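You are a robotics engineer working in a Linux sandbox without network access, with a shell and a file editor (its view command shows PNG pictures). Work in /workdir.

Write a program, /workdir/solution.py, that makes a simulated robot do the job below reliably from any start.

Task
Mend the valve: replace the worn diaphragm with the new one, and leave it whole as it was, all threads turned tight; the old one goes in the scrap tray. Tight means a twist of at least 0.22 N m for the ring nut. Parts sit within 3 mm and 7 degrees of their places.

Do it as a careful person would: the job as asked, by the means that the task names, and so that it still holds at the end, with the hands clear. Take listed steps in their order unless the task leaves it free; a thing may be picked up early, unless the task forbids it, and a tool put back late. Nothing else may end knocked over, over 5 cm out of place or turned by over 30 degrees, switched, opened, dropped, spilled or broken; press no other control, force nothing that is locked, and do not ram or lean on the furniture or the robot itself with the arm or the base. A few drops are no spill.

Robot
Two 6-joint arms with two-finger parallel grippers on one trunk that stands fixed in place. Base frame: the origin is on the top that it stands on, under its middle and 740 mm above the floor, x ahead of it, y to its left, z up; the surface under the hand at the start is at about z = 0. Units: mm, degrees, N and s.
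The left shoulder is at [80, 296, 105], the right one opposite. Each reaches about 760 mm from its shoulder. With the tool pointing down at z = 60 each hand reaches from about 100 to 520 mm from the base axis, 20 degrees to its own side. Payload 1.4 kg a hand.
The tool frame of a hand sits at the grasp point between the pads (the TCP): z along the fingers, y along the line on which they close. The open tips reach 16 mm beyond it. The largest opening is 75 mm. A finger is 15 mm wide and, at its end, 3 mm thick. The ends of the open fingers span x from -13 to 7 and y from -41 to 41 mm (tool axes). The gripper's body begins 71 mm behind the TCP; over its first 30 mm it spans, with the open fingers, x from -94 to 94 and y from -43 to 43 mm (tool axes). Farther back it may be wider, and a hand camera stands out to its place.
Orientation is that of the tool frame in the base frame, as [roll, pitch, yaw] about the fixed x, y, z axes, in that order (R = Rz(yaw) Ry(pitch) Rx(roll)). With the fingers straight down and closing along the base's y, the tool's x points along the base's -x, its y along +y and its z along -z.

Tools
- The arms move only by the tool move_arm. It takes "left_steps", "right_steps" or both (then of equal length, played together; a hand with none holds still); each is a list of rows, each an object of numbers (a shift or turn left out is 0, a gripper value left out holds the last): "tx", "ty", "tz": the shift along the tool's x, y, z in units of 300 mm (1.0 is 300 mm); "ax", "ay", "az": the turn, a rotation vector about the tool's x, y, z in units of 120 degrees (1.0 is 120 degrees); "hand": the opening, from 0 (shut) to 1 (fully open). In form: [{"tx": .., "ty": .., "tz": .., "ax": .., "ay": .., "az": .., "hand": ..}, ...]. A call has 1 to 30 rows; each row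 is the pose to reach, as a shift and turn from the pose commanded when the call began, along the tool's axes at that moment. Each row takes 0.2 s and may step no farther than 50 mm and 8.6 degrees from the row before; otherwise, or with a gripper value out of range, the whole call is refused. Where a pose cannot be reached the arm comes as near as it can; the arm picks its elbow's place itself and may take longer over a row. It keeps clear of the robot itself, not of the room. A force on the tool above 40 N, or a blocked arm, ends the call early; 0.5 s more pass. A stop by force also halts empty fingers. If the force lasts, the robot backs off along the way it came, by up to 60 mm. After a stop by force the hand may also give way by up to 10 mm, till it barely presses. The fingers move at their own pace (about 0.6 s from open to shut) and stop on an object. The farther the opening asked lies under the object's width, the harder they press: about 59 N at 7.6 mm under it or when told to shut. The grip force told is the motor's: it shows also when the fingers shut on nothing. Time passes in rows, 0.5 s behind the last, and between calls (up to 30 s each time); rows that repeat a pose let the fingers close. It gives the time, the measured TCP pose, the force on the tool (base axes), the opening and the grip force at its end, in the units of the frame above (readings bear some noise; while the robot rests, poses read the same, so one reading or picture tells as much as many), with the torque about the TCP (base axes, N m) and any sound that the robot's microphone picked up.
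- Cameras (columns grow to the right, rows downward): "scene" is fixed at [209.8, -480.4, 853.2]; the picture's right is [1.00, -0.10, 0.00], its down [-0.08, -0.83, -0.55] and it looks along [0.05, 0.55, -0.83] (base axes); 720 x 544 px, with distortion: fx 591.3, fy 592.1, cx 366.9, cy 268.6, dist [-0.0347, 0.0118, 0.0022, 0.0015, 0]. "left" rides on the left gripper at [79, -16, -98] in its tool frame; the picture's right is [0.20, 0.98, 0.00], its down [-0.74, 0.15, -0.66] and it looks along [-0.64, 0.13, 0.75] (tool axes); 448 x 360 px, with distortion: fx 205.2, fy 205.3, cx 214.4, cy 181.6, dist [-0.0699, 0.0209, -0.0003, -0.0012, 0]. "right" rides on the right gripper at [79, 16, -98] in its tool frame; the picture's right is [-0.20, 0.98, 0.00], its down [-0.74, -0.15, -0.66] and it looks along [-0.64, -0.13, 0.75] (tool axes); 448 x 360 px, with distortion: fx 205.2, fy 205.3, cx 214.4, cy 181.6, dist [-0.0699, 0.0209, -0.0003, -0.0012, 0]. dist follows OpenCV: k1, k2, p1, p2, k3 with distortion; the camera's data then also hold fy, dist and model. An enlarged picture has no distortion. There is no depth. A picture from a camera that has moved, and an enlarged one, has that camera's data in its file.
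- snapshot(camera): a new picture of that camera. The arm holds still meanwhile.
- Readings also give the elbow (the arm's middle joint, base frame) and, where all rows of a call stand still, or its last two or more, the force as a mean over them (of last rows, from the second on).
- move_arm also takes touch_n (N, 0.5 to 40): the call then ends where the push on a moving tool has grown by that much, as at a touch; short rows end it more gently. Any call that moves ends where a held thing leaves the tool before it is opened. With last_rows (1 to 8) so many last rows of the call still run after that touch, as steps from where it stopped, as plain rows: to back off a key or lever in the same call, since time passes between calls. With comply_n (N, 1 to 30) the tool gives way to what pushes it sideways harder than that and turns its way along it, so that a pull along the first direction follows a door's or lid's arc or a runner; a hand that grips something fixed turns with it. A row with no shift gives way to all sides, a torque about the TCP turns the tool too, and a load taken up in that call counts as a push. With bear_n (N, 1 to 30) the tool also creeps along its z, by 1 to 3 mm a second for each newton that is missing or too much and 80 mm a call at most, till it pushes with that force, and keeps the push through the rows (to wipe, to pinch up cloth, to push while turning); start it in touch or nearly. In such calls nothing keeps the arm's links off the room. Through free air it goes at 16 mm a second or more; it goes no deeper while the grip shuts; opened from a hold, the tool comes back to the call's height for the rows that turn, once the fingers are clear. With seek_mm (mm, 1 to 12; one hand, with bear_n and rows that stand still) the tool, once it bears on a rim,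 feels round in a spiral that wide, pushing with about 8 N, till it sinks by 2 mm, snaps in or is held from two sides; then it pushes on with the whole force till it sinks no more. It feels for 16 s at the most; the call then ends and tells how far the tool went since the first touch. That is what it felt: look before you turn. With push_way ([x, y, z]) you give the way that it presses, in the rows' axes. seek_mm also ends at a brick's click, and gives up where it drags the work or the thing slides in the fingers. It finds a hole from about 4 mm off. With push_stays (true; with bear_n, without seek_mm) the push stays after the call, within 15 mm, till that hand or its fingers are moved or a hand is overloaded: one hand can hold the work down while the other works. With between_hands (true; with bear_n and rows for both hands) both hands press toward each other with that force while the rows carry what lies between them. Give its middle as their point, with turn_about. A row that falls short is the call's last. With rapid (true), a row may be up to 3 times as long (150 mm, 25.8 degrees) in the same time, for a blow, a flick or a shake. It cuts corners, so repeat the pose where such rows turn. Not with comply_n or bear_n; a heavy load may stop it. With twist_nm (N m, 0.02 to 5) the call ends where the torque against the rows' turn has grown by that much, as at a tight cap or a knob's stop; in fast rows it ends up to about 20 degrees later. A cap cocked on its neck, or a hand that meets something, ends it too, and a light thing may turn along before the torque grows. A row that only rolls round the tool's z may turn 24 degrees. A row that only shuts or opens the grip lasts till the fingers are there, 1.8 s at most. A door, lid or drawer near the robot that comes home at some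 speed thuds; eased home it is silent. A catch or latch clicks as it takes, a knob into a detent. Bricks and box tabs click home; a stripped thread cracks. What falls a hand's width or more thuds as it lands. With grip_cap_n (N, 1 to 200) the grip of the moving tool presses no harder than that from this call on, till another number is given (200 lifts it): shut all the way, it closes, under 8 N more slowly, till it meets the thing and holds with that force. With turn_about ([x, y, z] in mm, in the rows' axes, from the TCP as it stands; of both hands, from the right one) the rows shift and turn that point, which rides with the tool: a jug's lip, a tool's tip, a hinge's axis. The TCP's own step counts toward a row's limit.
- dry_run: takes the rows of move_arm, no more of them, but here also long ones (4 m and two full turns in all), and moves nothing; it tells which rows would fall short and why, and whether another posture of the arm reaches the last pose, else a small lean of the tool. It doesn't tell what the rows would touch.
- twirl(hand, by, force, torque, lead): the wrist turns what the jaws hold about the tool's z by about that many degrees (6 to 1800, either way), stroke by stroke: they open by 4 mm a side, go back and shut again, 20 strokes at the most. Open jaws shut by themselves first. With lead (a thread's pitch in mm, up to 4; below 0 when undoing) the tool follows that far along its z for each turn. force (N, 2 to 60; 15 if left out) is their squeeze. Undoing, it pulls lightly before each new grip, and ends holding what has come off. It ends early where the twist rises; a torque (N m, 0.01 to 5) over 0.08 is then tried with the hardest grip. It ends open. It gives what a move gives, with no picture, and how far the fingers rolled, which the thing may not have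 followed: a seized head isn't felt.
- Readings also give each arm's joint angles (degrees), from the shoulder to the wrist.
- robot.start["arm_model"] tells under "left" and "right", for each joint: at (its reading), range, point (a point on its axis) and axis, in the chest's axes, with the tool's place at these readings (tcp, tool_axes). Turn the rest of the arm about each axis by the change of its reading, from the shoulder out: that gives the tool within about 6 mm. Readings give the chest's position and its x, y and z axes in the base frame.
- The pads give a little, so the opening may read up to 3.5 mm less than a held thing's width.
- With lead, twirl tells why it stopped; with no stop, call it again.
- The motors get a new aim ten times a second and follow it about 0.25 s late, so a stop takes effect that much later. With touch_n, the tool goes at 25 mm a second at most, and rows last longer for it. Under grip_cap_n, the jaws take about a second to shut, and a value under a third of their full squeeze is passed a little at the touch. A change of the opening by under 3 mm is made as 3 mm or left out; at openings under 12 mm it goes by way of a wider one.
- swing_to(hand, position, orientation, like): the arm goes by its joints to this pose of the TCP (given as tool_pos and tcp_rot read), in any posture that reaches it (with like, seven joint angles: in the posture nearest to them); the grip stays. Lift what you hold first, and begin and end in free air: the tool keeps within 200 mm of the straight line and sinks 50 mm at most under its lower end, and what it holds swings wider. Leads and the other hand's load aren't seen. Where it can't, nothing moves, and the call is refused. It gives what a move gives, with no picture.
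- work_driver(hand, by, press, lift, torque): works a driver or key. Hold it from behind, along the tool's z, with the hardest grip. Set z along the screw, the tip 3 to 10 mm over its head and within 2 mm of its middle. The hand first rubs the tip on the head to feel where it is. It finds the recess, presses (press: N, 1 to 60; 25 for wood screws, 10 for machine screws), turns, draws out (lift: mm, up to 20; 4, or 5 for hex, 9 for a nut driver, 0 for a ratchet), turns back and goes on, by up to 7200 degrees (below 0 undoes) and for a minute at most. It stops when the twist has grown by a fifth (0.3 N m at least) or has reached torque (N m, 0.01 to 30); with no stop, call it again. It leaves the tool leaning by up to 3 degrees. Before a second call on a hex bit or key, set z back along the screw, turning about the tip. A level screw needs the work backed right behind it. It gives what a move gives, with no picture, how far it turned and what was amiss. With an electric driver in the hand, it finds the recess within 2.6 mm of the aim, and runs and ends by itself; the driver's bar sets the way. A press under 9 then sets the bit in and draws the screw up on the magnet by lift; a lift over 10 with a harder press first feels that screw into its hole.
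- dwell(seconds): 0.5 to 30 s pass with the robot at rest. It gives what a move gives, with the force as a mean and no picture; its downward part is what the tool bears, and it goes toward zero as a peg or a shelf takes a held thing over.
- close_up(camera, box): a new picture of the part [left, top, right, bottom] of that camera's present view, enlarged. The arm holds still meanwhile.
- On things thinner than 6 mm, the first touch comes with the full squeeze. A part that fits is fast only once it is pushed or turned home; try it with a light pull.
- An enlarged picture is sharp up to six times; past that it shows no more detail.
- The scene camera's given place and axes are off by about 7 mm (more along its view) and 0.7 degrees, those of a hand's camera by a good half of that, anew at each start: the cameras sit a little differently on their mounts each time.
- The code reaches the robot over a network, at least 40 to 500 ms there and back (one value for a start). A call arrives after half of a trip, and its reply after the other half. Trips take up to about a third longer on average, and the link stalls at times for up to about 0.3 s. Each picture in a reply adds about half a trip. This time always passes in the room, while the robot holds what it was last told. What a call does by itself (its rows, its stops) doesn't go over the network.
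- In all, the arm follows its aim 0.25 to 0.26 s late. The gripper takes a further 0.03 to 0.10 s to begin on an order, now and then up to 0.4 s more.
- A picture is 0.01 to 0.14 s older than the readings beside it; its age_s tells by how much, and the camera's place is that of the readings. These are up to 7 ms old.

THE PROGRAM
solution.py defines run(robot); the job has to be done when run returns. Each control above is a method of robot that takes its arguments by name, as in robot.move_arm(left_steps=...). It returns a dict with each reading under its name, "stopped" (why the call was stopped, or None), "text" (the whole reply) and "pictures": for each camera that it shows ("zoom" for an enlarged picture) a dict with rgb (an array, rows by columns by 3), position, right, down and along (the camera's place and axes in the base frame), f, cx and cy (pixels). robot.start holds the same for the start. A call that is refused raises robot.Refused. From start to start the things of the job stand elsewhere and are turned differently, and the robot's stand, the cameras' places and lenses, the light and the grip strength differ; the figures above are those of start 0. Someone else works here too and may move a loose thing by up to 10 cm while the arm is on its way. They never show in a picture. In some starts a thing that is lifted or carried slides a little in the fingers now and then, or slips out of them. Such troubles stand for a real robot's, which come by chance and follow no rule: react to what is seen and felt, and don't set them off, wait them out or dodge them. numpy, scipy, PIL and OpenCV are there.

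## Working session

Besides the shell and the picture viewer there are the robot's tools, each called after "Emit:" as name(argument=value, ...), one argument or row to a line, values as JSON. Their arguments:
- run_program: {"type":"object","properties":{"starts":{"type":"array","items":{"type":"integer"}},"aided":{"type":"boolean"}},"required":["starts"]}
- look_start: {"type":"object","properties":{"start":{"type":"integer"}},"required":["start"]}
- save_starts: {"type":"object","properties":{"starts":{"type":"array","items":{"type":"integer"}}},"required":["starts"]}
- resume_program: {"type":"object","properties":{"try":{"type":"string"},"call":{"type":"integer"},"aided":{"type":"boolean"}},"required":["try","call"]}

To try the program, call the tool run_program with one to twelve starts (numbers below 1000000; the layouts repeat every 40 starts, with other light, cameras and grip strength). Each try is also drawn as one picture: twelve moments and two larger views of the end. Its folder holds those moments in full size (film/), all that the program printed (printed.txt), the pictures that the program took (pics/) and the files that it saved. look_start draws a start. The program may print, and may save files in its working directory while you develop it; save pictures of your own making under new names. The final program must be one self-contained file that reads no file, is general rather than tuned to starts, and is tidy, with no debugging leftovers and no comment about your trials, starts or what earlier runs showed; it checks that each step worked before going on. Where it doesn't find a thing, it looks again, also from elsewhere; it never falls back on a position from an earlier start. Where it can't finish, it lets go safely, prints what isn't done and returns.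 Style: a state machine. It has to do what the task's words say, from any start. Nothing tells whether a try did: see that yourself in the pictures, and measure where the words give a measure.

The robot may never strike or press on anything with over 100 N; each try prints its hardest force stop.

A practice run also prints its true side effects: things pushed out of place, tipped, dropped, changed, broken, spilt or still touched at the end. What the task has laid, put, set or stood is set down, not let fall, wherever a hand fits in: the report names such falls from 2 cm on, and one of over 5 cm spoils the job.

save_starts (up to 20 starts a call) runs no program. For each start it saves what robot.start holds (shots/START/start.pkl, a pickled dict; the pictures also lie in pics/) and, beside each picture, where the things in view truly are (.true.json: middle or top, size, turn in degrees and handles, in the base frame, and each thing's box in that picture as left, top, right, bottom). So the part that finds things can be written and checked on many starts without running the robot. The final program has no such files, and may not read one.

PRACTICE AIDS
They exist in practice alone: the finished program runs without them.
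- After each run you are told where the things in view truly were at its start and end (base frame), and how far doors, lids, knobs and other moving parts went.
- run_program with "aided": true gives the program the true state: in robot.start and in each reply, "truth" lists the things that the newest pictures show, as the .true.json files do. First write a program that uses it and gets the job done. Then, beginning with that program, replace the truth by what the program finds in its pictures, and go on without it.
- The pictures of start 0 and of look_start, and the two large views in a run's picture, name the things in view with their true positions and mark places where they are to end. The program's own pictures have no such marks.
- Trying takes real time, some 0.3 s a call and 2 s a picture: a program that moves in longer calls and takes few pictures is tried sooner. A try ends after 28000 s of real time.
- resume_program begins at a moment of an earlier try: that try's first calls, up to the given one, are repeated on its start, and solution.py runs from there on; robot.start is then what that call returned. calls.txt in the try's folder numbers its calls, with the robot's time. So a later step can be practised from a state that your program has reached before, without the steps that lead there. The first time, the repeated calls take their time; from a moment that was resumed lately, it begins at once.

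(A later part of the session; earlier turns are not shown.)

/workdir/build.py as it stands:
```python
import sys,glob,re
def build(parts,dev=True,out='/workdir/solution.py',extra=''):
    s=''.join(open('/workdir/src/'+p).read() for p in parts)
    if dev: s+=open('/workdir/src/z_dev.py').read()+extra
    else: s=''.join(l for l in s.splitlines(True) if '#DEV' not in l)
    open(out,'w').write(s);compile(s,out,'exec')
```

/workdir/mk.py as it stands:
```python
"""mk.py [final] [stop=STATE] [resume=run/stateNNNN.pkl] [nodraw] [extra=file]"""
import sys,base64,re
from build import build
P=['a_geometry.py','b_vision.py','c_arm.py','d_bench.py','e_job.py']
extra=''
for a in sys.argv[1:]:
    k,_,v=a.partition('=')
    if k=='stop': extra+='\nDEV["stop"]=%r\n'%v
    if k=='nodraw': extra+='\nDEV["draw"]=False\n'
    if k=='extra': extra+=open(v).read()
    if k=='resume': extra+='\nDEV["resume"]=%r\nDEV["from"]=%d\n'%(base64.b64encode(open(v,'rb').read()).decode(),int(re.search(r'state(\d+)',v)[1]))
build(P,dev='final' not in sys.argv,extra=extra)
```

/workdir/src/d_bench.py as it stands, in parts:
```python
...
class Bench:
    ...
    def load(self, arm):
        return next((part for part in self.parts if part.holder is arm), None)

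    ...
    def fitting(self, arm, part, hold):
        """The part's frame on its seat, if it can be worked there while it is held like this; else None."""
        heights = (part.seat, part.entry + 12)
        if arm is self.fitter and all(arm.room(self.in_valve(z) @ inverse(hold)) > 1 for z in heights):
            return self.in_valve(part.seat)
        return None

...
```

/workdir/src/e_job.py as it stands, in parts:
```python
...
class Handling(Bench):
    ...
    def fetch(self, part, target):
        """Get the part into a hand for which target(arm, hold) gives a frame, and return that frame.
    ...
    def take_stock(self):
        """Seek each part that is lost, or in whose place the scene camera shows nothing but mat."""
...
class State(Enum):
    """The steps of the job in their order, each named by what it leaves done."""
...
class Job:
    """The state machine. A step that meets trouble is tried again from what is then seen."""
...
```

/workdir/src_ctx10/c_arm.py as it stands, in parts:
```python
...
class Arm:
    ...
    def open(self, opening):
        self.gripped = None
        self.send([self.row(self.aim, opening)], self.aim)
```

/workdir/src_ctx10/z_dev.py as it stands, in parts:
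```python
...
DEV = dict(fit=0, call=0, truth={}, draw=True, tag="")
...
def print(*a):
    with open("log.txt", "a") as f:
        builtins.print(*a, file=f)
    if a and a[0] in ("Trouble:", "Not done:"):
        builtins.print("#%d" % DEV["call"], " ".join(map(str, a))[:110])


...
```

Emit:
run_program(
  starts=[608,648,461,462,463,464,465,466,467,468,469,470],
  aided=true,
)

```text
start 608: the program ran to its end; ended at 561 s after 441 calls; force stops 0; side effects: none; picture: runs/085_start608/film.png
truly, at the start (base frame, mm): new diaphragm middle [191.0, 74.0, 13.0], turned -155.0 degrees; air cylinder middle [310.0, 0.0, 107.0], turned -90.0 degrees; ring nut middle [310.0, 0.0, 72.0], turned -90.0 degrees; scrap tray top [248.0, -173.0, 4.0], turned -171.0 degrees; scrap tray middle [248.0, -173.0, 16.0], turned -171.0 degrees; leaflet middle [536.0, -65.0, 133.0], turned -110.0 degrees
truly, at the end (base frame, mm): air cylinder middle [310.0, 0.0, 107.0], turned -91.0 degrees; ring nut middle [310.0, 0.0, 72.0], turned 144.0 degrees; worn diaphragm middle [249.0, -179.0, 17.0], turned -108.0 degrees; scrap tray top [248.0, -173.0, 4.0], turned -171.0 degrees; scrap tray middle [248.0, -173.0, 16.0], turned -171.0 degrees

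start 648: the program ran to its end; ended at 644 s after 480 calls; force stops 0; side effects: none; picture: runs/085_start648/film.png
truly, at the start (base frame, mm): new diaphragm middle [191.0, 74.0, 13.0], turned -155.0 degrees; air cylinder middle [310.0, 0.0, 107.0], turned -90.0 degrees; ring nut middle [310.0, 0.0, 72.0], turned -90.0 degrees; scrap tray top [248.0, -173.0, 4.0], turned -171.0 degrees; scrap tray middle [248.0, -173.0, 16.0], turned -171.0 degrees; leaflet middle [536.0, -65.0, 133.0], turned -110.0 degrees
truly, at the end (base frame, mm): air cylinder middle [310.0, 0.0, 107.0], turned -84.0 degrees; ring nut middle [310.0, 0.0, 72.0], turned 3.0 degrees; worn diaphragm middle [250.0, -178.0, 17.0], turned -108.0 degrees; scrap tray top [248.0, -173.0, 4.0], turned -171.0 degrees; scrap tray middle [248.0, -173.0, 16.0], turned -171.0 degrees

start 461: the program ran to its end; ended at 633 s after 550 calls; force stops 0; side effects: none; picture: runs/085_start461/film.png
truly, at the start (base frame, mm): new diaphragm middle [147.0, -239.0, 13.0], turned 122.0 degrees; air cylinder middle [210.0, -100.0, 107.0], turned -90.0 degrees; ring nut middle [210.0, -100.0, 72.0], turned -90.0 degrees; scrap tray top [270.0, -430.0, 4.0], turned -90.0 degrees; scrap tray middle [270.0, -430.0, 16.0], turned -90.0 degrees; leaflet middle [499.0, -102.0, 133.0], turned -107.0 degrees
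truly, at the end (base frame, mm): air cylinder middle [210.0, -100.0, 107.0], turned -94.0 degrees; ring nut middle [210.0, -100.0, 72.0], turned 6.0 degrees; worn diaphragm middle [271.0, -431.0, 17.0], turned -175.0 degrees; scrap tray top [270.0, -430.0, 4.0], turned -90.0 degrees; scrap tray middle [270.0, -430.0, 16.0], turned -90.0 degrees
#268 Trouble: the new diaphragm cannot be reached

start 462: the program ran to its end; ended at 677 s after 572 calls; force stops 0; side effects: none; picture: runs/085_start462/film.png
truly, at the start (base frame, mm): new diaphragm middle [180.0, -134.0, 13.0], turned -149.0 degrees; air cylinder middle [310.0, 100.0, 107.0], turned -90.0 degrees; ring nut middle [310.0, 100.0, 72.0], turned -90.0 degrees; scrap tray top [336.0, -95.0, 4.0], turned 88.0 degrees; scrap tray middle [336.0, -95.0, 16.0], turned 88.0 degrees; leaflet middle [598.0, 87.0, 133.0], turned -89.0 degrees
truly, at the end (base frame, mm): air cylinder middle [310.0, 100.0, 107.0], turned -94.0 degrees; ring nut middle [310.0, 100.0, 72.0], turned -3.0 degrees; scrap tray middle [336.0, -95.0, 16.0], turned 88.0 degrees

start 463: the program ran to its end; ended at 347 s after 278 calls; force stops 0; side effects: none; picture: runs/085_start463/film.png
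truly, at the start (base frame, mm): new diaphragm middle [395.0, -407.0, 13.0], turned -4.0 degrees; air cylinder middle [310.0, -200.0, 107.0], turned -90.0 degrees; ring nut middle [310.0, -200.0, 72.0], turned -90.0 degrees; scrap tray top [263.0, -414.0, 4.0], turned 120.0 degrees; leaflet middle [601.0, -254.0, 133.0], turned -90.0 degrees; scrap tray middle [263.0, -414.0, 16.0], turned 120.0 degrees
truly, at the end (base frame, mm): new diaphragm middle [395.0, -407.0, 13.0], turned -4.0 degrees; valve piston middle [287.0, -157.0, 23.0], turned 41.0 degrees; return spring middle [490.0, -436.0, 10.0], turned -82.0 degrees; air cylinder middle [195.0, -80.0, 37.0], turned -53.0 degrees; ring nut middle [195.0, -81.0, 9.0], turned 39.0 degrees; worn diaphragm middle [311.0, -200.0, 75.0], turned -97.0 degrees; scrap tray top [263.0, -414.0, 4.0], turned 120.0 degrees; scrap tray middle [263.0, -414.0, 16.0], turned 120.0 degrees
#140 Trouble: the right arm was stopped: its hold is lost
#172 Trouble: the piston is not found
#204 Trouble: the piston is not found
#236 Trouble: the piston is not found
#268 Trouble: the piston is not found
#278 Not done: piston and spring taken out; worn diaphragm in the scrap tray; new diaphragm fitted; piston fitted;

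start 464: the program ran to its end; ended at 499 s after 367 calls; force stops 0; side effects: none; picture: runs/085_start464/film.png
truly, at the start (base frame, mm): new diaphragm middle [142.0, 46.0, 13.0], turned 56.0 degrees; air cylinder middle [310.0, 200.0, 107.0], turned -90.0 degrees; ring nut middle [310.0, 200.0, 72.0], turned -90.0 degrees; scrap tray top [256.0, -90.0, 4.0], turned -106.0 degrees; leaflet middle [590.0, 214.0, 133.0], turned -109.0 degrees; scrap tray middle [256.0, -90.0, 16.0], turned -106.0 degrees
truly, at the end (base frame, mm): air cylinder middle [310.0, 200.0, 107.0], turned -86.0 degrees; ring nut middle [310.0, 200.0, 72.0], turned 0.0 degrees; worn diaphragm middle [258.0, -92.0, 17.0], turned -129.0 degrees; scrap tray top [256.0, -90.0, 4.0], turned -106.0 degrees; scrap tray middle [256.0, -90.0, 16.0], turned -106.0 degrees

start 465: the program ran to its end; ended at 511 s after 389 calls; force stops 0; side effects: none; picture: runs/085_start465/film.png
truly, at the start (base frame, mm): new diaphragm middle [413.0, -33.0, 13.0], turned 11.0 degrees; air cylinder middle [310.0, 100.0, 107.0], turned -90.0 degrees; ring nut middle [310.0, 100.0, 72.0], turned -90.0 degrees; scrap tray top [246.0, -177.0, 4.0], turned 49.0 degrees; scrap tray middle [246.0, -177.0, 16.0], turned 49.0 degrees; leaflet middle [643.0, 40.0, 133.0], turned -85.0 degrees
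truly, at the end (base frame, mm): air cylinder middle [310.0, 100.0, 107.0], turned -90.0 degrees; ring nut middle [310.0, 100.0, 72.0], turned -4.0 degrees; worn diaphragm middle [248.0, -181.0, 17.0], turned -119.0 degrees; scrap tray top [246.0, -177.0, 4.0], turned 49.0 degrees; scrap tray middle [246.0, -177.0, 16.0], turned 49.0 degrees

start 466: the program ran to its end; ended at 524 s after 372 calls; force stops 0; side effects: none; picture: runs/085_start466/film.png
truly, at the start (base frame, mm): new diaphragm middle [219.0, -188.0, 13.0], turned 29.0 degrees; air cylinder middle [310.0, -150.0, 107.0], turned -90.0 degrees; ring nut middle [310.0, -150.0, 72.0], turned -90.0 degrees; scrap tray top [329.0, -343.0, 4.0], turned 158.0 degrees; scrap tray middle [329.0, -343.0, 16.0], turned 158.0 degrees; leaflet middle [540.0, -222.0, 133.0], turned -96.0 degrees
truly, at the end (base frame, mm): air cylinder middle [310.0, -150.0, 107.0], turned -89.0 degrees; ring nut middle [310.0, -150.0, 72.0], turned 4.0 degrees; worn diaphragm middle [332.0, -343.0, 17.0], turned -129.0 degrees; scrap tray top [329.0, -343.0, 4.0], turned 158.0 degrees; scrap tray middle [329.0, -343.0, 16.0], turned 158.0 degrees; leaflet middle [540.0, -222.0, 133.0], turned -96.0 degrees

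start 467: the program ran to its end; ended at 493 s after 367 calls; force stops 0; side effects: none; picture: runs/085_start467/film.png
truly, at the start (base frame, mm): new diaphragm middle [365.0, -350.0, 13.0], turned -71.0 degrees; air cylinder middle [310.0, -150.0, 107.0], turned -90.0 degrees; ring nut middle [310.0, -150.0, 72.0], turned -90.0 degrees; scrap tray top [370.0, -480.0, 4.0], turned -90.0 degrees; scrap tray middle [370.0, -480.0, 16.0], turned -90.0 degrees; leaflet middle [649.0, -178.0, 133.0], turned -84.0 degrees
truly, at the end (base frame, mm): air cylinder middle [310.0, -150.0, 107.0], turned -92.0 degrees; ring nut middle [310.0, -150.0, 72.0], turned -5.0 degrees; worn diaphragm middle [368.0, -484.0, 17.0], turned -151.0 degrees; scrap tray top [370.0, -480.0, 4.0], turned -90.0 degrees; scrap tray middle [370.0, -480.0, 16.0], turned -90.0 degrees

start 468: the program ran to its end; ended at 560 s after 431 calls; force stops 0; side effects: none; picture: runs/085_start468/film.png
truly, at the start (base frame, mm): new diaphragm middle [346.0, -276.0, 13.0], turned -119.0 degrees; air cylinder middle [260.0, -100.0, 107.0], turned -90.0 degrees; ring nut middle [260.0, -100.0, 72.0], turned -90.0 degrees; scrap tray top [320.0, -430.0, 4.0], turned -90.0 degrees; leaflet middle [536.0, -168.0, 133.0], turned -91.0 degrees; scrap tray middle [320.0, -430.0, 16.0], turned -90.0 degrees
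truly, at the end (base frame, mm): air cylinder middle [260.0, -100.0, 107.0], turned -86.0 degrees; ring nut middle [260.0, -100.0, 72.0], turned 1.0 degrees; worn diaphragm middle [320.0, -432.0, 17.0], turned -160.0 degrees; scrap tray top [320.0, -430.0, 4.0], turned -90.0 degrees; scrap tray middle [320.0, -430.0, 16.0], turned -90.0 degrees

start 469: the program ran to its end; ended at 549 s after 393 calls; force stops 0; side effects: none; picture: runs/085_start469/film.png
truly, at the start (base frame, mm): new diaphragm middle [218.0, 84.0, 13.0], turned 136.0 degrees; air cylinder middle [310.0, 200.0, 107.0], turned -90.0 degrees; ring nut middle [310.0, 200.0, 72.0], turned -90.0 degrees; scrap tray top [214.0, -72.0, 4.0], turned 0.0 degrees; leaflet middle [593.0, 240.0, 133.0], turned -108.0 degrees; scrap tray middle [214.0, -72.0, 16.0], turned 0.0 degrees
truly, at the end (base frame, mm): air cylinder middle [310.0, 200.0, 107.0], turned -87.0 degrees; ring nut middle [310.0, 200.0, 72.0], turned 1.0 degrees; worn diaphragm middle [213.0, -73.0, 17.0], turned -136.0 degrees; scrap tray top [214.0, -72.0, 4.0], turned 0.0 degrees; scrap tray middle [214.0, -72.0, 16.0], turned 0.0 degrees

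start 470: the program ran to its end; ended at 626 s after 462 calls; force stops 0; side effects: none; picture: runs/085_start470/film.png
truly, at the start (base frame, mm): new diaphragm middle [251.0, 59.0, 13.0], turned 116.0 degrees; air cylinder middle [310.0, 200.0, 107.0], turned -90.0 degrees; ring nut middle [310.0, 200.0, 72.0], turned -90.0 degrees; scrap tray top [370.0, -130.0, 4.0], turned -90.0 degrees; scrap tray middle [370.0, -130.0, 16.0], turned -90.0 degrees; leaflet middle [584.0, 189.0, 133.0], turned -96.0 degrees
truly, at the end (base frame, mm): air cylinder middle [310.0, 200.0, 107.0], turned -91.0 degrees; ring nut middle [310.0, 200.0, 72.0], turned -11.0 degrees; worn diaphragm middle [371.0, -133.0, 17.0], turned -125.0 degrees; scrap tray middle [370.0, -130.0, 16.0], turned -90.0 degrees
```

```bash
cd /workdir; python3 tl.py 085; n=$(grep -n "^Trouble" runs/085_start463/log.txt | head -1 | cut -d: -f1); sed -n "$((n-42)),$((n+12))p" runs/085_start463/log.txt | grep -v "fit [0-9]" | cut -c1-260; cat slips.py
```

```text
085_start461 stop(-0.29@-54) / -.62? -.68? -.67? .32? .29? -.11? / -.43? -.55? .21 .04 / -.03 n20[10 -4 14 24 0 29 28 20 8 35 33 38 63] ramp 0.19 TIGHT(0.76@6) / -.00 / -.07 =
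085_start462 stop(-0.21@-60) / -.53? .31 -.13 -.40 -.07? / -.48? -.65? -.68? -.26 .15 .33 .29 / -.12 .48 .52 .15 -.11 / .19 -.25 -.40 .25 .28 -.02 / .25 .01 / .03 n23[1 19 16 25 26 31 29 35 41 16 16 39 46] ramp 0.25 TIGHT(0.57@-3) / .02 / -.01 =
085_start463 Trouble: the right arm was stopped: its hold is lost Trouble: the piston is not found Trouble: the piston is not found Trouble: the piston is not found Trouble: the piston is not found Not done: piston and spring taken out; worn diaphragm in the scrap tray; new diaphragm fitted; piston fitted; spring in place; air cylinder fitted; ring nut tight; hands clear
085_start464 stop(-0.13@-51) / -.70 .47 .40 .04 / -.15 n22[6 9 -1 17 -1 -3 28 -4 29 36 2 40 43] ramp 0.08 TIGHT(0.54@0) / -.14 / .11 =
085_start465 stop(-0.22@-53) / .44 -.05 / -.66? -.79? -.77? -.09 / .02 n23[9 -1 -3 25 28 8 20 35 0 39 -2 -3 52] ramp 0.16 TIGHT(0.62@-4) / -.18 / .02 =
085_start466 stop(-0.21@-49) / -.65? -.47 -.46 -.00 / .13 n20[1 2 -1 7 11 -2 16 25 -2 29 34 17 44] ramp 0.06 TIGHT(0.54@4) / .11 / -.05 =
085_start467 stop(-0.28@-64) / -.61? -.48? -.15 -.03 / .15 n18[-1 6 -1 6 6 19 4 25 30 10 35 3 44] ramp 0.07 TIGHT(0.54@-5) / .13 / -.07 =
085_start468 stop(-0.31@-57) / -.57? -.77? -.55? .22 .21 .21 .21 / .17 -.44 .02 / .16 n19[1 -2 6 6 1 1 10 1 17 36 1 33 62] ramp 0.05 TIGHT(0.74@1) / -.03 / .16 =
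085_start469 stop(-0.31@-54) / .71 -.17 -.38 .02 / -.24? -.13 .02 / -.06 n19[-2 2 -2 -3 9 21 18 22 29 0 35 36 45] ramp 0.09 TIGHT(0.57@1) / -.01 / .05 =
085_start470 stop(-0.21@-71) / -.28 -.75? -.49 .00 / .35 -.71? -.43 -.43 -.13 .10 / .08 n24[2 16 -1 16 35 37 38 40 33 18 5 26 47] ramp 0.25 TIGHT(0.57@-11) / .14 / .07 =
085_start608 stop(-0.19@134) / -.32 -.47 -.51 -.44 -.00 / -.22 .00 / .05? n37[-2 11 2 19 22 6 31 38 5 26 16 38 46] ramp 0.16 TIGHT(0.55@144) / .04 / .08? =
085_start648 stop(-0.2@3) / -.24 -.66? -.56? -.57? -.10 / .19 -.39 -.49? -.31 .02 / -.17 n40[5 2 10 13 4 20 2 -2 21 38 28 42 66] ramp 0.10 TIGHT(0.75@3) / .04 / -.15 =
     note hold [0.85] [ 0.66  0.58  0.33  0.72 -0.88 -0.  ] 0 0
        TRUTH air cylinder ([192.0, -87.0, 64.0], 2) -52.0
        TRUTH ring nut ([193.0, -87.0, 29.0], 2) 39.0
#123 [185] r go<cross<travel n12 : at [188.  -77.8  74. ] lag [ 0.6  5.6  1.3  0.9 -0.1  0.1] F [0.5, -2.4, -2.2] M [-0.02, 0.04, 0.07] w 36.4 g 21.8  
     note hold [0.9] [-0.02  0.03  0.08 -0.02 -0.56 -0.  ] 0 0
        TRUTH air cylinder ([195.0, -81.0, 48.0], 2) -52.0
        TRUTH ring nut ([195.0, -81.0, 13.0], 2) 39.0
#125 [187] r go<set_down<park n2 : at [189.9 -71.3  57.8] lag [-1.  -0.5 -2.5  0.1  0.4 -0.2] F [2.8, 1.2, 0.8] M [-0.06, 0.04, 0.01] w 36.4 g 22.6  
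        TRUTH air cylinder ([195.0, -80.0, 38.0], 2) -52.0
        TRUTH ring nut ([195.0, -81.0, 9.0], 0) 39.0
#126 [189] r bear<set_down<park n10 {'bear_n': 3, 'push_way': [0.23751138033915542, 0.02265526186663358, 0.9711205297588676]}: at [190.6 -70.3  47. ] lag [-1.7 -1.5  8.3 -0.2  0.6 -0.2] F [0.9, 0.7, 5.6] M [0.02, 0.09, 0.03] w 36.4 g 22.2  
     note stands [ 2.26  1.8   1.76  0.22 -0.54  0.15]
        TRUTH air cylinder ([195.0, -80.0, 37.0], 0) -53.0
#127 [190] r open<let_go<set_down n1 : at [191.1 -69.6  45.9] lag [-1.1 -1.2  4.  -0.1  0.5 -0.2] F [0.6, 0.0, 2.1] M [-0.04, 0.07, 0.02] w 52.4 g 0.1  
#128 [193] r shift<let_go<set_down n10 : at [189.4 -71.7 112.5] lag [ 0.9  1.3 13.2  1.   0.  -0.3] F [-0.4, -0.3, -3.0] M [0.09, -0.03, 0.01] w 52.4 g 0.0  
Done: air cylinder taken off
=== STATE LIFT_PISTON call 129 real 458 error [('right', array([ 0.9,  6.4, -0.7,  1.7,  1.3,  0.1])), ('left', array([ 0. ,  0. , -1.5, -0.3,  0.6,  0. ]))]
#131 [196] r go<cross<travel n10 : at [ 306.4 -192.2  168.8] lag [ 1.5 -1.  -2.8  0.5  0.9 -0.4] F [-3.0, -1.4, -2.5] M [-0.03, -0.07, 0.01] w 49.4 g 0.1  
#133 [200] r go<pick<fetch n12 {'touch_n': 15}: at [ 309.4 -191.4  113.6] lag [-1.5 -1.7 -6.6  0.4  0.8 -0.2] F [3.7, 3.1, 3.0] M [-0.12, 0.03, -0.09] w 49.4 g 0.1  
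#135 [202] r shift<pick<fetch n4 {'touch_n': 15}: at [ 307.8 -193.3   94.2] lag [-0.8 -0.4 -2.1  0.5  0.6 -0.1] F [2.2, 2.2, 1.5] M [-0.05, 0.04, -0.02] w 49.4 g 0.1  
        TRUTH return spring ([309.0, -200.0, 112.0], 0) -91.0
        TRUTH worn diaphragm ([310.0, -200.0, 75.0], 0) -90.0
#136 [204] r grip<pick<fetch n1 {'grip_cap_n': 25}: at [ 306.9 -192.8   93.1] lag [ 0.1 -0.9 -1.   0.3  0.4 -0.2] F [0.2, 0.5, 0.7] M [-0.04, 0.02, 0.01] w 27.4 g 21.4  
        TRUTH valve piston ([307.0, -201.0, 96.0], 1) -91.0
        TRUTH return spring ([307.0, -201.0, 117.0], 1) -91.0
        TRUTH worn diaphragm ([308.0, -200.0, 77.0], 7) -90.0
#137 [205] r shift<glide<draw_out n4 {'touch_n': 20}: at [ 305.4 -193.9   99. ] lag [ 1.7 -0.1  5.1  0.4 -0.1 -0.1] F [-1.3, -0.7, -3.2] M [0.04, -0.05, 0.01] w 27.4 g 21.5  
        TRUTH valve piston ([307.0, -201.0, 114.0], 1) -91.0
        TRUTH return spring ([307.0, -201.0, 135.0], 1) -91.0
        TRUTH worn diaphragm ([309.0, -200.0, 75.0], 0) -90.0
#138 [207] r shift<glide<draw_out n5 {'touch_n': 20}: at [ 305.  -193.9  116.7] lag [ 2.7  0.4  3.3  0.7 -0.5 -0.2] F [-2.4, -1.5, -3.6] M [0.01, -0.05, 0.0] w 27.4 g 21.3  
     note hold [0.73] [-0.7  -0.02 -0.68 -0.24  0.63 -0.  ] 0 0
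        TRUTH valve piston ([287.0, -157.0, 23.0], 123) 41.0
        TRUTH return spring ([485.0, -399.0, 10.0], 90) -81.0
        TRUTH worn diaphragm ([311.0, -200.0, 75.0], 0) -97.0
#140 [210] r go<cross<travel n9 : at [ 310.9 -131.5  116.9] lag [  9.1  99.4 -63.4   0.8  -0.2  24.5] F [1.0, -0.4, 0.6] M [-0.05, 0.04, 0.0] w 0.0 g 0.0 STOP stopped in row 4 (right hand): the held thing left the tool; the commanded pose is now the measured o
Trouble: the right arm was stopped: its hold is lost
        TRUTH return spring ([487.0, -411.0, 10.0], 90) 99.0
        TRUTH return spring ([490.0, -436.0, 10.0], 90) -82.0
#142 [211] r open<free_hand<free_hands n1 : at [ 311.  -131.6  116.9] lag [ 0.1  2.6 -1.6  0.  -0.   1. ] F [-0.5, 0.0, 0.4] M [0.03, -0.02, 0.02] w 14.0 g 0.1  
#143 [213] r shift<free_hand<free_hands n5 : at [ 310.2 -131.9  169.4] lag [ 0.9  2.9 -1.  -0.   0.2  1. ] F [-2.4, -2.5, -3.4] M [0.02, -0.06, -0.01] w 14.0 g 0.1  
#144 [214] l open<free_hand<free_hands n1 : at [181.9 445.7 189.8] lag [ 0.3 -0.2  0.2 -0.2  0.   0.4] F [-1.1, 0.3, -0.7] M [0.02, 0.02, 0.04] w 75.0 g 0.0  
#145 [215] l shift<free_hand<free_hands n1 : at [181.9 445.7 189.8] lag [ 0.3 -0.2  0.2 -0.2  0.   0.4] F [-1.0, 0.2, -0.4] M [0.0, -0.05, -0.01] w 75.0 g 0.0  
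=== STATE LIFT_PISTON call 145 real 505 error [('right', array([ 0.9,  6.8, -1.5,  1.6,  1.6,  0.3])), ('left', array([ 0. ,  0. , -1.5, -0.3,  0.6,  0. ]))]
     spot scene piston [ 267. -137.   -0.] -> (array([ 267.7, -138.4,   -0.1]), 1.8, 0) score 0.19
#149 [218] r go<cross<travel n9 : at [ 156.9 -132.   192.8] lag [-1.6 -3.3 -2.8 -0.7  0.2  0.8] F [1.2, -1.4, -0.2] M [0.05, -0.07, 0.04] w 14.0 g 0.1  
     spot right piston [ 291. -130.    0.] -> (array([ 293.2, -127.4,   -1. ]), 0.1, 0) score 0.18
import re,glob,sys,os,numpy as np
n=0
for r in sorted(sum((glob.glob('/workdir/runs/'+a+'_*') for a in sys.argv[1:]),[])):
    f=r+'/log.txt' if os.path.exists(r+'/log.txt') else r+'/printed.txt'
    L=open(f).read().split('\n');st=None;n+=1;last='';drop=-99;grip=None
    for i,l in enumerate(L):
        m=re.match(r'=== STATE (\w+)',l)
        if m: st=m[1]
        if l.startswith('DROP'): drop=i
        m=re.match(r'#(\d+) \[(\d+)\] \w (\S+) .*?at \[(.*?)\]',l)
        if m:
            last=(int(m[1]),int(m[2]),m[3],np.array(m[4].split(),float))
            if m[3].startswith('grip<pick'): grip=last
        ev=None
        if 'STOP' in l and ('left the' in l or 'slip' in l or 'held' in l) and i-drop>12: ev='OUT '+l[l.index('STOP'):][:110]
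        if 'note hold' in l:
            g=re.findall(r'\[([^\]]*)\]',l);v=np.array(g[1].split(),float)
            if (abs(v[2])>2 and abs(v[0])<0.5*abs(v[2])) or abs(v[4])>5: ev='slide %s'%v.round(1)
        if ev and grip: print(r[14:],st,'#%d'%last[0],last[2],'dt',last[1]-grip[1],'dxy %.0f dz %.0f'%(np.linalg.norm((last[3]-grip[3])[:2]),(last[3]-grip[3])[2]),ev)
print(n,'runs')
```

View /workdir/runs/085_start463/film.png

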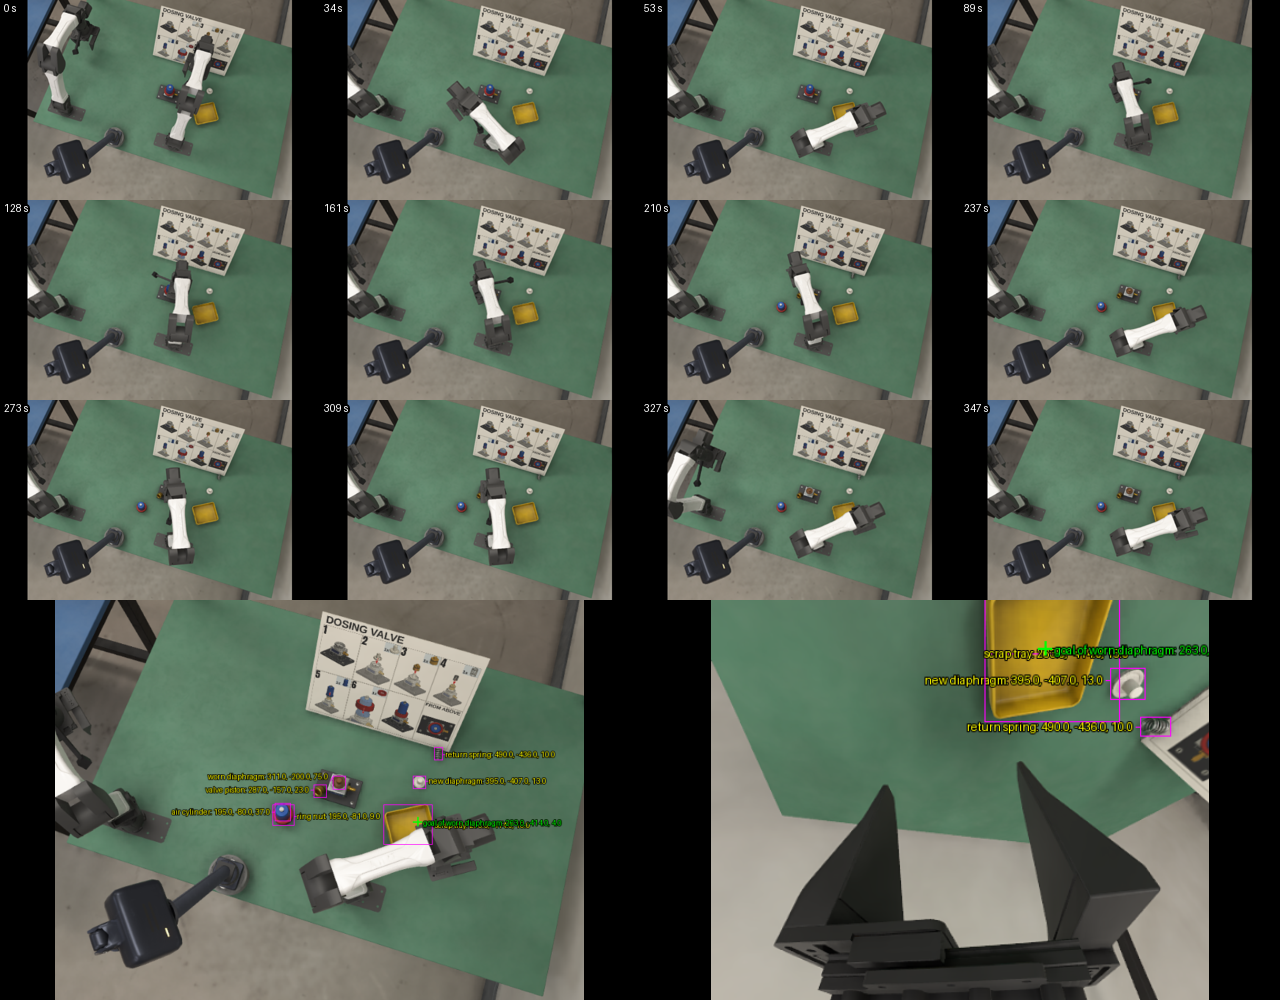

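```bash
cd /workdir; python3 slips.py 025 026 027 028 031 032 033 082 083 085 | cut -c1-190; for r in $(ls -d runs/*/ | cut -c6-8 | sort -u); do n=$(ls -d runs/${r}_* | wc -l); if [ $n -ge 4 ]; then echo "$r n=$n $(cat runs/${r}_*/printed.txt | grep -E 'Trouble|Not done' | sed -E 's/#[0-9]+ //' | cut -c1-70 | sort | uniq -c | tr '\n' '|')"; fi; done
```

```text
025_start131 FIT_PISTON #195 go<cross<travel dt 4 dxy 144 dz 59 OUT STOP stopped in row 8 (left hand): the held thing left the tool; the commanded pose is now the measured one 
025_start131 FIT_PISTON #209 go<cross<travel dt 6 dxy 186 dz 109 slide [-0.3 -0.1 -3.  -0.1 -0.3 -0. ]
026_start148 FIT_DIAPHRAGM #221 go<cross<travel dt 37 dxy 102 dz 91 slide [-2.3  0.   0.4  0.2  7.2  0. ]
026_start158 FIT_DIAPHRAGM #201 go<cross<travel dt 35 dxy 95 dz 90 slide [-2.6  0.   0.   0.1  8.3 -0. ]
027_start161 FIT_DIAPHRAGM #198 go<cross<travel dt 20 dxy 181 dz 88 slide [  2.5   0.4 -14.6   0.7  -0.8  -0. ]
027_start163 LIFT_CYLINDER #122 shift<glide<draw_out dt 7 dxy 1 dz 76 slide [  1.2   0.4 -11.4   0.4  -1.7  -0. ]
027_start163 LIFT_PISTON #151 go<cross<travel dt 12 dxy 190 dz -53 slide [ -3.1   0.  -10.1   0.2   0.5  -0. ]
027_start163 FIT_DIAPHRAGM #206 go<cross<travel dt 7 dxy 227 dz 86 slide [-0.3  0.2 -2.4  0.2 -1.5 -0. ]
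027_start163 FIT_PISTON #253 go<cross<travel dt 17 dxy 194 dz 99 slide [ -0.5  -0.  -18.6  -0.    0.2  -0. ]
027_start165 LIFT_CYLINDER #124 shift<glide<draw_out dt 8 dxy 1 dz 75 slide [-8.2 -0.1 -7.9 -0.2  5.   0. ]
027_start170 LIFT_CYLINDER #120 shift<glide<draw_out dt 6 dxy 1 dz 59 OUT STOP stopped in row 5 (right hand): the held thing left the tool; the commanded pose is now the measured one 
027_start171 LIFT_PISTON #133 shift<glide<draw_out dt 4 dxy 2 dz 23 slide [  1.2  -0.1 -11.8  -0.3  -0.   -0. ]
028_start171 FIT_PISTON #196 go<cross<travel dt 4 dxy 109 dz 27 OUT STOP stopped in row 6 (left hand): the held thing left the tool; the commanded pose is now the measured one 
031_start213 LIFT_PISTON #136 go<cross<travel dt 7 dxy 298 dz -51 slide [ 0.  -0.1 -3.6  0.2  0.2 -0. ]
031_start233 SCRAP_DIAPHRAGM #168 go<scrap<<lambda> dt 7 dxy 250 dz 43 slide [-0.4 -0.  -2.2 -0.1  0.2 -0. ]
032_start242 FIT_DIAPHRAGM #206 shift<glide<fit dt 23 dxy 164 dz 76 slide [-0.1  0.3 -5.3  0.2  3.3 -0. ]
032_start242 FIT_CYLINDER #349 shift<pick<fetch dt 2 dxy 5 dz 24 slide [-0.   0.7 -3.6  1.  -1.6  0. ]
032_start244 FIT_DIAPHRAGM #185 shift<glide<fit dt 12 dxy 142 dz 79 slide [-0.5 -0.2 -7.9 -0.2  0.7 -0. ]
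032_start244 FIT_PISTON #216 settle<line_up<fit dt 9 dxy 175 dz 90 slide [ -0.7  -0.8 -13.4  -2.9   0.7   0. ]
032_start249 UNDO_NUT #140 roll<undo<<lambda> dt 34 dxy 33 dz -20 OUT STOP stopped in row 6 (right hand): the held thing left the tool; the commanded pose is now the measured one 
032_start249 FIT_DIAPHRAGM #264 go<cross<travel dt 6 dxy 101 dz 84 slide [-0.4  0.1 -4.7  0.2 -1.3  0. ]
083_start457 LIFT_CYLINDER #123 shift<glide<draw_out dt 8 dxy 1 dz 66 OUT STOP stopped in row 7 (right hand): the held thing left the tool; the commanded pose is now the measured one 
083_start457 LIFT_CYLINDER #142 shift<glide<draw_out dt 8 dxy 1 dz 75 slide [  2.6  -0.2 -11.2  -0.6  -5.4  -0. ]
083_start568 FIT_CYLINDER #235 go<cross<travel dt 5 dxy 73 dz 137 OUT STOP stopped in row 8 (right hand): the held thing left the tool; the commanded pose is now the measured one 
085_start463 LIFT_PISTON #140 go<cross<travel dt 6 dxy 61 dz 24 OUT STOP stopped in row 4 (right hand): the held thing left the tool; the commanded pose is now the measured one [
085_start470 FIT_PISTON #200 go<cross<travel dt 6 dxy 220 dz 100 slide [-0.2  0.1 -3.8  0.3  0.   0. ]
120 runs
005 n=8 
018 n=6       1 Not done: things found; ring nut undone; air cylinder taken off; pisto|      5 Trouble: the valve is not seen from close by|
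020 n=4       4 Not done: new diaphragm fitted; piston and spring fitted; air cylinder|     20 Trouble: the new diaphragm is not seen in the fingers|
021 n=4       3 Not done: air cylinder fitted; ring nut tight; hands clear|      1 Not done: worn diaphragm in the scrap tray; new diaphragm fitted; pist|      8 Trouble: the air cylinder does not go home|      5 Trouble: the air cylinder is not seen in the fingers|      4 Trouble: the fingers missed the air cylinder|      1 Trouble: the fingers missed the nut|      5 Trouble: the worn diaphragm is not found|      1 Trouble: the worn diaphragm is not seen in the fingers|
023 n=12       2 Not done: air cylinder taken off; piston and spring taken out; worn di|      1 Not done: new diaphragm fitted; piston and spring fitted; air cylinder|      2 Trouble: the left arm was stopped: fell short|      1 Trouble: the left arm was stopped: stopped in row 5 (left hand): the h|      2 Trouble: the left arm was stopped: stopped in row 8 (left hand): the f|      2 Trouble: the new diaphragm cannot be reached|      2 Trouble: the right arm was stopped: stopped in row 5 (right hand): the|      1 Trouble: the right arm was stopped: stopped in row 7 (right hand): the|      1 Trouble: the worn diaphragm does not come to stand|
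025 n=12       3 Not done: ring nut undone; air cylinder taken off; piston and spring t|     10 Trouble: the fingers missed the nut|      1 Trouble: the left arm was stopped: stopped in row 8 (left hand): the h|
026 n=12       2 Trouble: the new diaphragm does not go home|
027 n=12       1 Not done: air cylinder fitted; ring nut tight; hands clear|      4 Not done: air cylinder taken off; piston and spring taken out; worn di|      1 Not done: new diaphragm fitted; piston and spring fitted; air cylinder|      2 Not done: piston and spring fitted; air cylinder fitted; ring nut tigh|      3 Not done: piston and spring taken out; worn diaphragm in the scrap tra|      1 Not done: worn diaphragm in the scrap tray; new diaphragm fitted; pist|      1 Trouble: the air cylinder has left the fingers|     19 Trouble: the air cylinder is not found|      1 Trouble: the air cylinder is not seen in the fingers|      5 Trouble: the fingers missed the piston|      9 Trouble: the left arm was stopped: the held thing left the tool|      4 Trouble: the new diaphragm could not be fetched|      5 Trouble: the piston could not be fetched|      1 Trouble: the piston has left the fingers|     12 Trouble: the piston is not found|      2 Trouble: the piston is not seen in the fingers|     13 Trouble: the right arm was stopped: the held thing left the tool|      4 Trouble: the worn diaphragm is not found|
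028 n=12       1 Not done: new diaphragm fitted; piston fitted; spring in place; air cy|      1 Not done: piston fitted; spring in place; air cylinder fitted; ring nu|      1 Trouble: row 1 steps farther than a row can; nothing moved|      1 Trouble: the left arm was stopped: its hold is lost|      5 Trouble: the piston does not go home|      4 Trouble: the right arm was stopped: fell short|
031 n=12       1 Trouble: the left arm was stopped: fell short|      1 Trouble: the new diaphragm cannot be reached|
032 n=12       2 Not done: air cylinder fitted; ring nut tight; hands clear|      2 Not done: air cylinder taken off; piston and spring taken out; worn di|      4 Not done: piston and spring taken out; worn diaphragm in the scrap tra|      2 Not done: piston fitted; spring in place; air cylinder fitted; ring nu|      1 Trouble: the air cylinder has left the fingers|      1 Trouble: the air cylinder is held back|     16 Trouble: the air cylinder is not found|     10 Trouble: the left arm was stopped: its hold is lost|      1 Trouble: the left arm was stopped: the held thing left the tool|      4 Trouble: the piston cannot be reached|     20 Trouble: the piston is not found|     13 Trouble: the right arm was stopped: its hold is lost|
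033 n=12 
034 n=12 
035 n=12 
036 n=12       1 Trouble: the right arm was stopped: its hold is lost|
040 n=12       1 Trouble: the piston does not go home|
074 n=8 
082 n=12       4 Trouble: the left arm was stopped: fell short|      1 Trouble: the left arm was stopped: its hold is lost|
083 n=12       1 Not done: air cylinder fitted; ring nut tight; hands clear|      5 Trouble: the air cylinder has left the fingers|      1 Trouble: the air cylinder is held back|      1 Trouble: the right arm was stopped: its hold is lost|
085 n=12       1 Not done: piston and spring taken out; worn diaphragm in the scrap tra|      1 Trouble: the new diaphragm cannot be reached|      4 Trouble: the piston is not found|      1 Trouble: the right arm was stopped: its hold is lost|
```

```bash
cd /workdir; awk '/=== STATE FIT_DIAPHRAGM/{f=1} f' runs/085_start461/log.txt | grep -v "fit [0-9]" | cut -c1-220 | head -40; grep -c dry_run runs/085_start461/calls.txt; grep -l "cannot be reached" runs/03[1-9]*/printed.txt runs/0[4-8]*/printed.txt; for d in runs/*_start{21,61,101,141,181,221,261,301,341,381,421,461}; do [ -d $d ] && echo $d $(grep -c dry_run $d/calls.txt) $(grep -c Trouble $d/printed.txt); done
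```

```text
=== STATE FIT_DIAPHRAGM call 181 real 613 error [('right', array([-0.3,  1.5, -0.2, -0. ,  0.5,  0.3])), ('left', array([-0. , -0. , -0.1,  1.8, -1.2,  0. ]))]
#183 [272] r go<cross<travel n24 : at [ 185.7 -240.7   68.5] lag [-4.9  0.  -3.2  0.2  0.8  0.7] F [3.1, -0.7, 2.9] M [0.01, -0.04, -0.02] w 29.9 g 0.0  
#184 [273] r go<cross<travel n2 : at [ 164.7 -233.9   66.6] lag [-2.2 -0.4 -1.3  0.   0.9  1. ] F [2.9, -0.7, 2.5] M [-0.01, -0.05, -0.03] w 29.9 g 0.1  
#223 [284] r go<cross<travel n6 : at [ 145.  -242.1   63.5] lag [ 2.6  2.   3.  -0.1 -0.4 -0.7] F [0.8, -2.0, -1.3] M [0.08, -0.01, 0.04] w 29.9 g 0.1  
Trouble: the new diaphragm cannot be reached
#270 [295] r open<free_hand<free_hands n1 : at [ 145.1 -241.6   64. ] lag [ 1.6  0.9  1.5 -0.1 -0.2 -0.4] F [0.9, -1.8, -1.3] M [0.04, 0.04, 0.01] w 43.9 g 0.0  
#271 [297] r shift<free_hand<free_hands n9 : at [ 145.9 -241.8  127.3] lag [ 0.9  1.1 44.2  0.2 -0.4 -0.4] F [-0.9, -0.9, -2.5] M [0.07, -0.06, -0.01] w 43.9 g 0.1  ['right hand out of reach, approached as far as the arm
#272 [298] l open<free_hand<free_hands n1 : at [183.  443.1 188. ] lag [-0.7  2.4  2.  -0.2 -0.2 -0.1] F [1.3, 0.5, 0.7] M [-0.04, 0.01, 0.0] w 75.0 g 0.0  
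#273 [299] l shift<free_hand<free_hands n1 : at [183.  443.1 188. ] lag [-0.7  2.2  1.9 -0.2 -0.2 -0.1] F [0.2, -0.2, -0.5] M [-0.01, -0.01, 0.02] w 75.0 g 0.0  
=== STATE FIT_DIAPHRAGM call 273 real 710 error [('right', array([-0.3,  1.5, -0.2, -0. ,  0.5,  0.3])), ('left', array([-0. , -0. , -0.1,  1.8, -1.2,  0. ]))]
#308 [310] r go<cross<travel n16 : at [ 143.3 -238.2   84.1] lag [-0.  -0.2 -1.6  0.5 -0.2 -0.8] F [0.2, 1.2, 0.2] M [-0.01, 0.04, 0.04] w 28.9 g 0.0  
#309 [311] r go<cross<travel n1 : at [ 144.4 -237.6   71. ] lag [-1.1 -0.8 -3.5  0.3  0.4 -0.8] F [0.3, 0.4, 3.1] M [-0.04, 0.02, 0.0] w 28.9 g 0.0  
#312 [314] r go<pick<fetch n6 {'touch_n': 15}: at [ 142.7 -237.5   42.1] lag [-2.4 -0.2 -1.8  0.3  0.4 -0.5] F [-0.6, -0.9, 1.9] M [-0.04, 0.06, 0.05] w 28.9 g 0.1  
#314 [316] r shift<pick<fetch n3 {'touch_n': 15}: at [ 140.8 -237.7   28.5] lag [-2.8 -0.  -2.4  0.3  0.3 -0.5] F [1.1, -0.1, 1.9] M [-0.05, 0.03, 0.03] w 28.9 g 0.1  
#315 [317] r grip<pick<fetch n1 {'grip_cap_n': 25}: at [ 140.  -237.9   27.5] lag [-1.5  0.2 -1.   0.3 -0.1 -0.3] F [0.6, 2.2, 2.5] M [-0.06, -0.04, -0.02] w 12.9 g 23.0  
        TRUTH new diaphragm ([145.0, -240.0, 40.0], 0) 122.0
#316 [319] r shift<pick<fetch n4 : at [ 137.5 -238.6   55. ] lag [ 1.   0.9  3.5  0.4 -0.5 -0.4] F [-2.1, 0.4, -2.4] M [0.01, -0.1, -0.07] w 12.9 g 22.5  
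     note hold [0.81] [ 0. -0.  0.  0. -0. -0.] 0 0
        TRUTH new diaphragm ([211.0, -98.0, 98.0], 0) 179.0
#318 [322] r go<cross<travel n11 : at [ 207.  -101.2  112.8] lag [ 0.7 -0.8  1.  -0.5 -0.1  0.5] F [-3.3, -5.5, -2.8] M [0.1, -0.04, -0.12] w 12.9 g 22.8  
        TRUTH new diaphragm ([212.0, -96.0, 96.0], 0) 179.0
#319 [323] r go<cross<travel n1 : at [207.5 -99.3 111.4] lag [ 0.2 -2.7 -2.8 -0.7 -0.   0.4] F [0.4, 0.8, 1.7] M [-0.03, 0.06, -0.02] w 12.9 g 23.2  
     note hold [0.92] [-0.2   0.18  0.11  0.01  0.54  0.  ] 0 0
        TRUTH new diaphragm ([209.0, -100.0, 86.0], 1) 179.0
#322 [325] r settle<line_up<fit n3 : at [ 207.5 -102.    99.7] lag [-0.2 -2.  -0.4 -0.1 -0.5  0.4] F [1.2, 3.1, 2.2] M [-0.03, 0.07, -0.07] w 12.9 g 22.6  
     note hold [0.93] [-0.  0.  0. -0. -0. -0.] 0 0
        TRUTH new diaphragm ([206.0, -99.0, 85.0], 1) -180.0
#325 [327] r settle<line_up<fit n3 : at [ 204.9 -101.3   98.6] lag [ 2.5 -2.9  0.6  0.1 -0.6 -0.2] F [0.2, 3.0, -0.4] M [0.0, 0.01, -0.04] w 12.9 g 23.0  
        TRUTH new diaphragm ([210.0, -99.0, 89.0], 0) 180.0
#326 [329] r settle<line_up<fit n4 : at [ 208.7 -101.6  102.6] lag [ 1.1 -2.5 -0.7 -0.2 -0.4 -0.1] F [0.4, 1.8, 1.6] M [0.0, 0.04, -0.04] w 12.9 g 22.9  
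        TRUTH new diaphragm ([209.0, -100.0, 87.0], 1) 180.0
#327 [330] r settle<line_up<fit n3 : at [ 208.  -102.6  100.6] lag [ 1.4 -2.   0.5  0.  -0.6 -0.1] F [1.7, 2.4, 2.1] M [0.02, 0.07, -0.05] w 12.9 g 23.3  
     note hold [0.91] [-0.  0.  0.  0.  0.  0.] 0 0
        TRUTH new diaphragm ([210.0, -100.0, 78.0], 0) 180.0
#330 [332] r shift<glide<fit n4 {'touch_n': 12}: at [ 207.8 -101.3   91.9] lag [ 1.2 -2.7 -2.8 -0.4 -0.3 -0.1] F [-0.1, -0.7, 0.4] M [0.0, 0.05, -0.05] w 12.9 g 23.0  
        TRUTH new diaphragm ([210.0, -100.0, 75.0], 0) 180.0
#331 [335] r bear<fit<<lambda> n10 {'bear_n': 4, 'push_way': [-0.19768259664685447, 0.013289773658620625, 0.9801759907787272]}: at [ 207.5 -101.8   88.6] lag [ 1.2 -1.5  1.2 -0.4 -0.3 -0.1] F [0.6, 2.4, 5.8] M [0.12, -0.
     note seated miss [ 0.37  0.17 -0.46  0.34  0.49  0.05]
        TRUTH new diaphragm ([210.0, -101.0, 75.0], 0) 180.0
#333 [337] r open<let_go<fit n1 : at [ 206.7 -102.7   89.5] lag [ 1.8 -1.   0.6 -0.4 -0.4 -0. ] F [0.1, -1.1, -0.5] M [-0.02, 0.03, -0.01] w 22.9 g 0.1  
115
runs/031_start221/printed.txt
runs/032_start245/printed.txt
runs/085_start461/printed.txt
runs/029_start21 126 0
runs/030_start21 1080 0
runs/023_start101 0 3
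runs/028_start181 0 5
runs/031_start181 39 0
runs/031_start221 115 1
runs/035_start421 61 0
runs/085_start461 115 1
```

```bash
cd /workdir; python3 - <<'E'
import json,glob,numpy as np
rs=[]
for k in range(40):
    seen={}
    for f in glob.glob(f'shots/{k}/pics/*.true.json'):
        for x in json.load(open(f))['things']:
            if 'centre' in x: seen[x['name']]=np.array(x['centre'])[:2]
    for f in glob.glob(f'runs/0[3-8]*_start*/log.txt'): pass
    if 'new diaphragm' in seen:
        p=seen['new diaphragm']; rs.append((round(min(np.linalg.norm(p-(60,300)),np.linalg.norm(p-(60,-300)))),k,tuple(p.astype(int).tolist())))
    else: print('no',k)
print(sorted(rs))
E
cat > x_fetch.py <<'E'

def _step(self, _old=Job.step):
    b = self.bench
    if self.state is State.UNDO_NUT:
        b.take_stock()
        b.fetch(b.new, lambda arm, hold: b.fitting(arm, b.new, hold))
        print("FETCHED", DEV["call"])
        builtins.print("FETCHED", DEV["call"])
        self.state = State.WITHDRAW
    else:
        _old(self)
Job.step = _step
E
python3 mk.py nodraw extra=x_fetch.py
```

```text
[(106, 21, (147, -239)), (158, 15, (214, -334)), (174, 7, (97, 130)), (194, 26, (219, -188)), (201, 13, (190, -147)), (205, 22, (180, -134)), (208, 35, (107, -97)), (226, 9, (285, -277)), (239, 5, (291, -360)), (240, 3, (217, -481)), (242, 10, (290, -225)), (256, 36, (207, 91)), (261, 8, (191, 74)), (261, 18, (309, -377)), (266, 19, (277, -453)), (266, 37, (213, -82)), (267, 12, (187, 65)), (267, 24, (142, 46)), (268, 29, (218, 84)), (271, 0, (318, 217)), (274, 31, (206, -68)), (278, 39, (233, 83)), (287, 14, (139, -24)), (287, 17, (330, -396)), (287, 28, (346, -276)), (290, 1, (240, -72)), (292, 6, (173, -31)), (308, 30, (251, 59)), (309, 27, (365, -350)), (339, 11, (242, 14)), (349, 34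, (291, 38)), (352, 16, (362, -119)), (352, 23, (395, -407)), (352, 32, (378, -450)), (366, 2, (424, -264)), (368, 20, (336, 57)), (373, 33, (395, 135)), (380, 38, (370, -80)), (385, 4, (372, 75)), (443, 25, (413, -33))]
```

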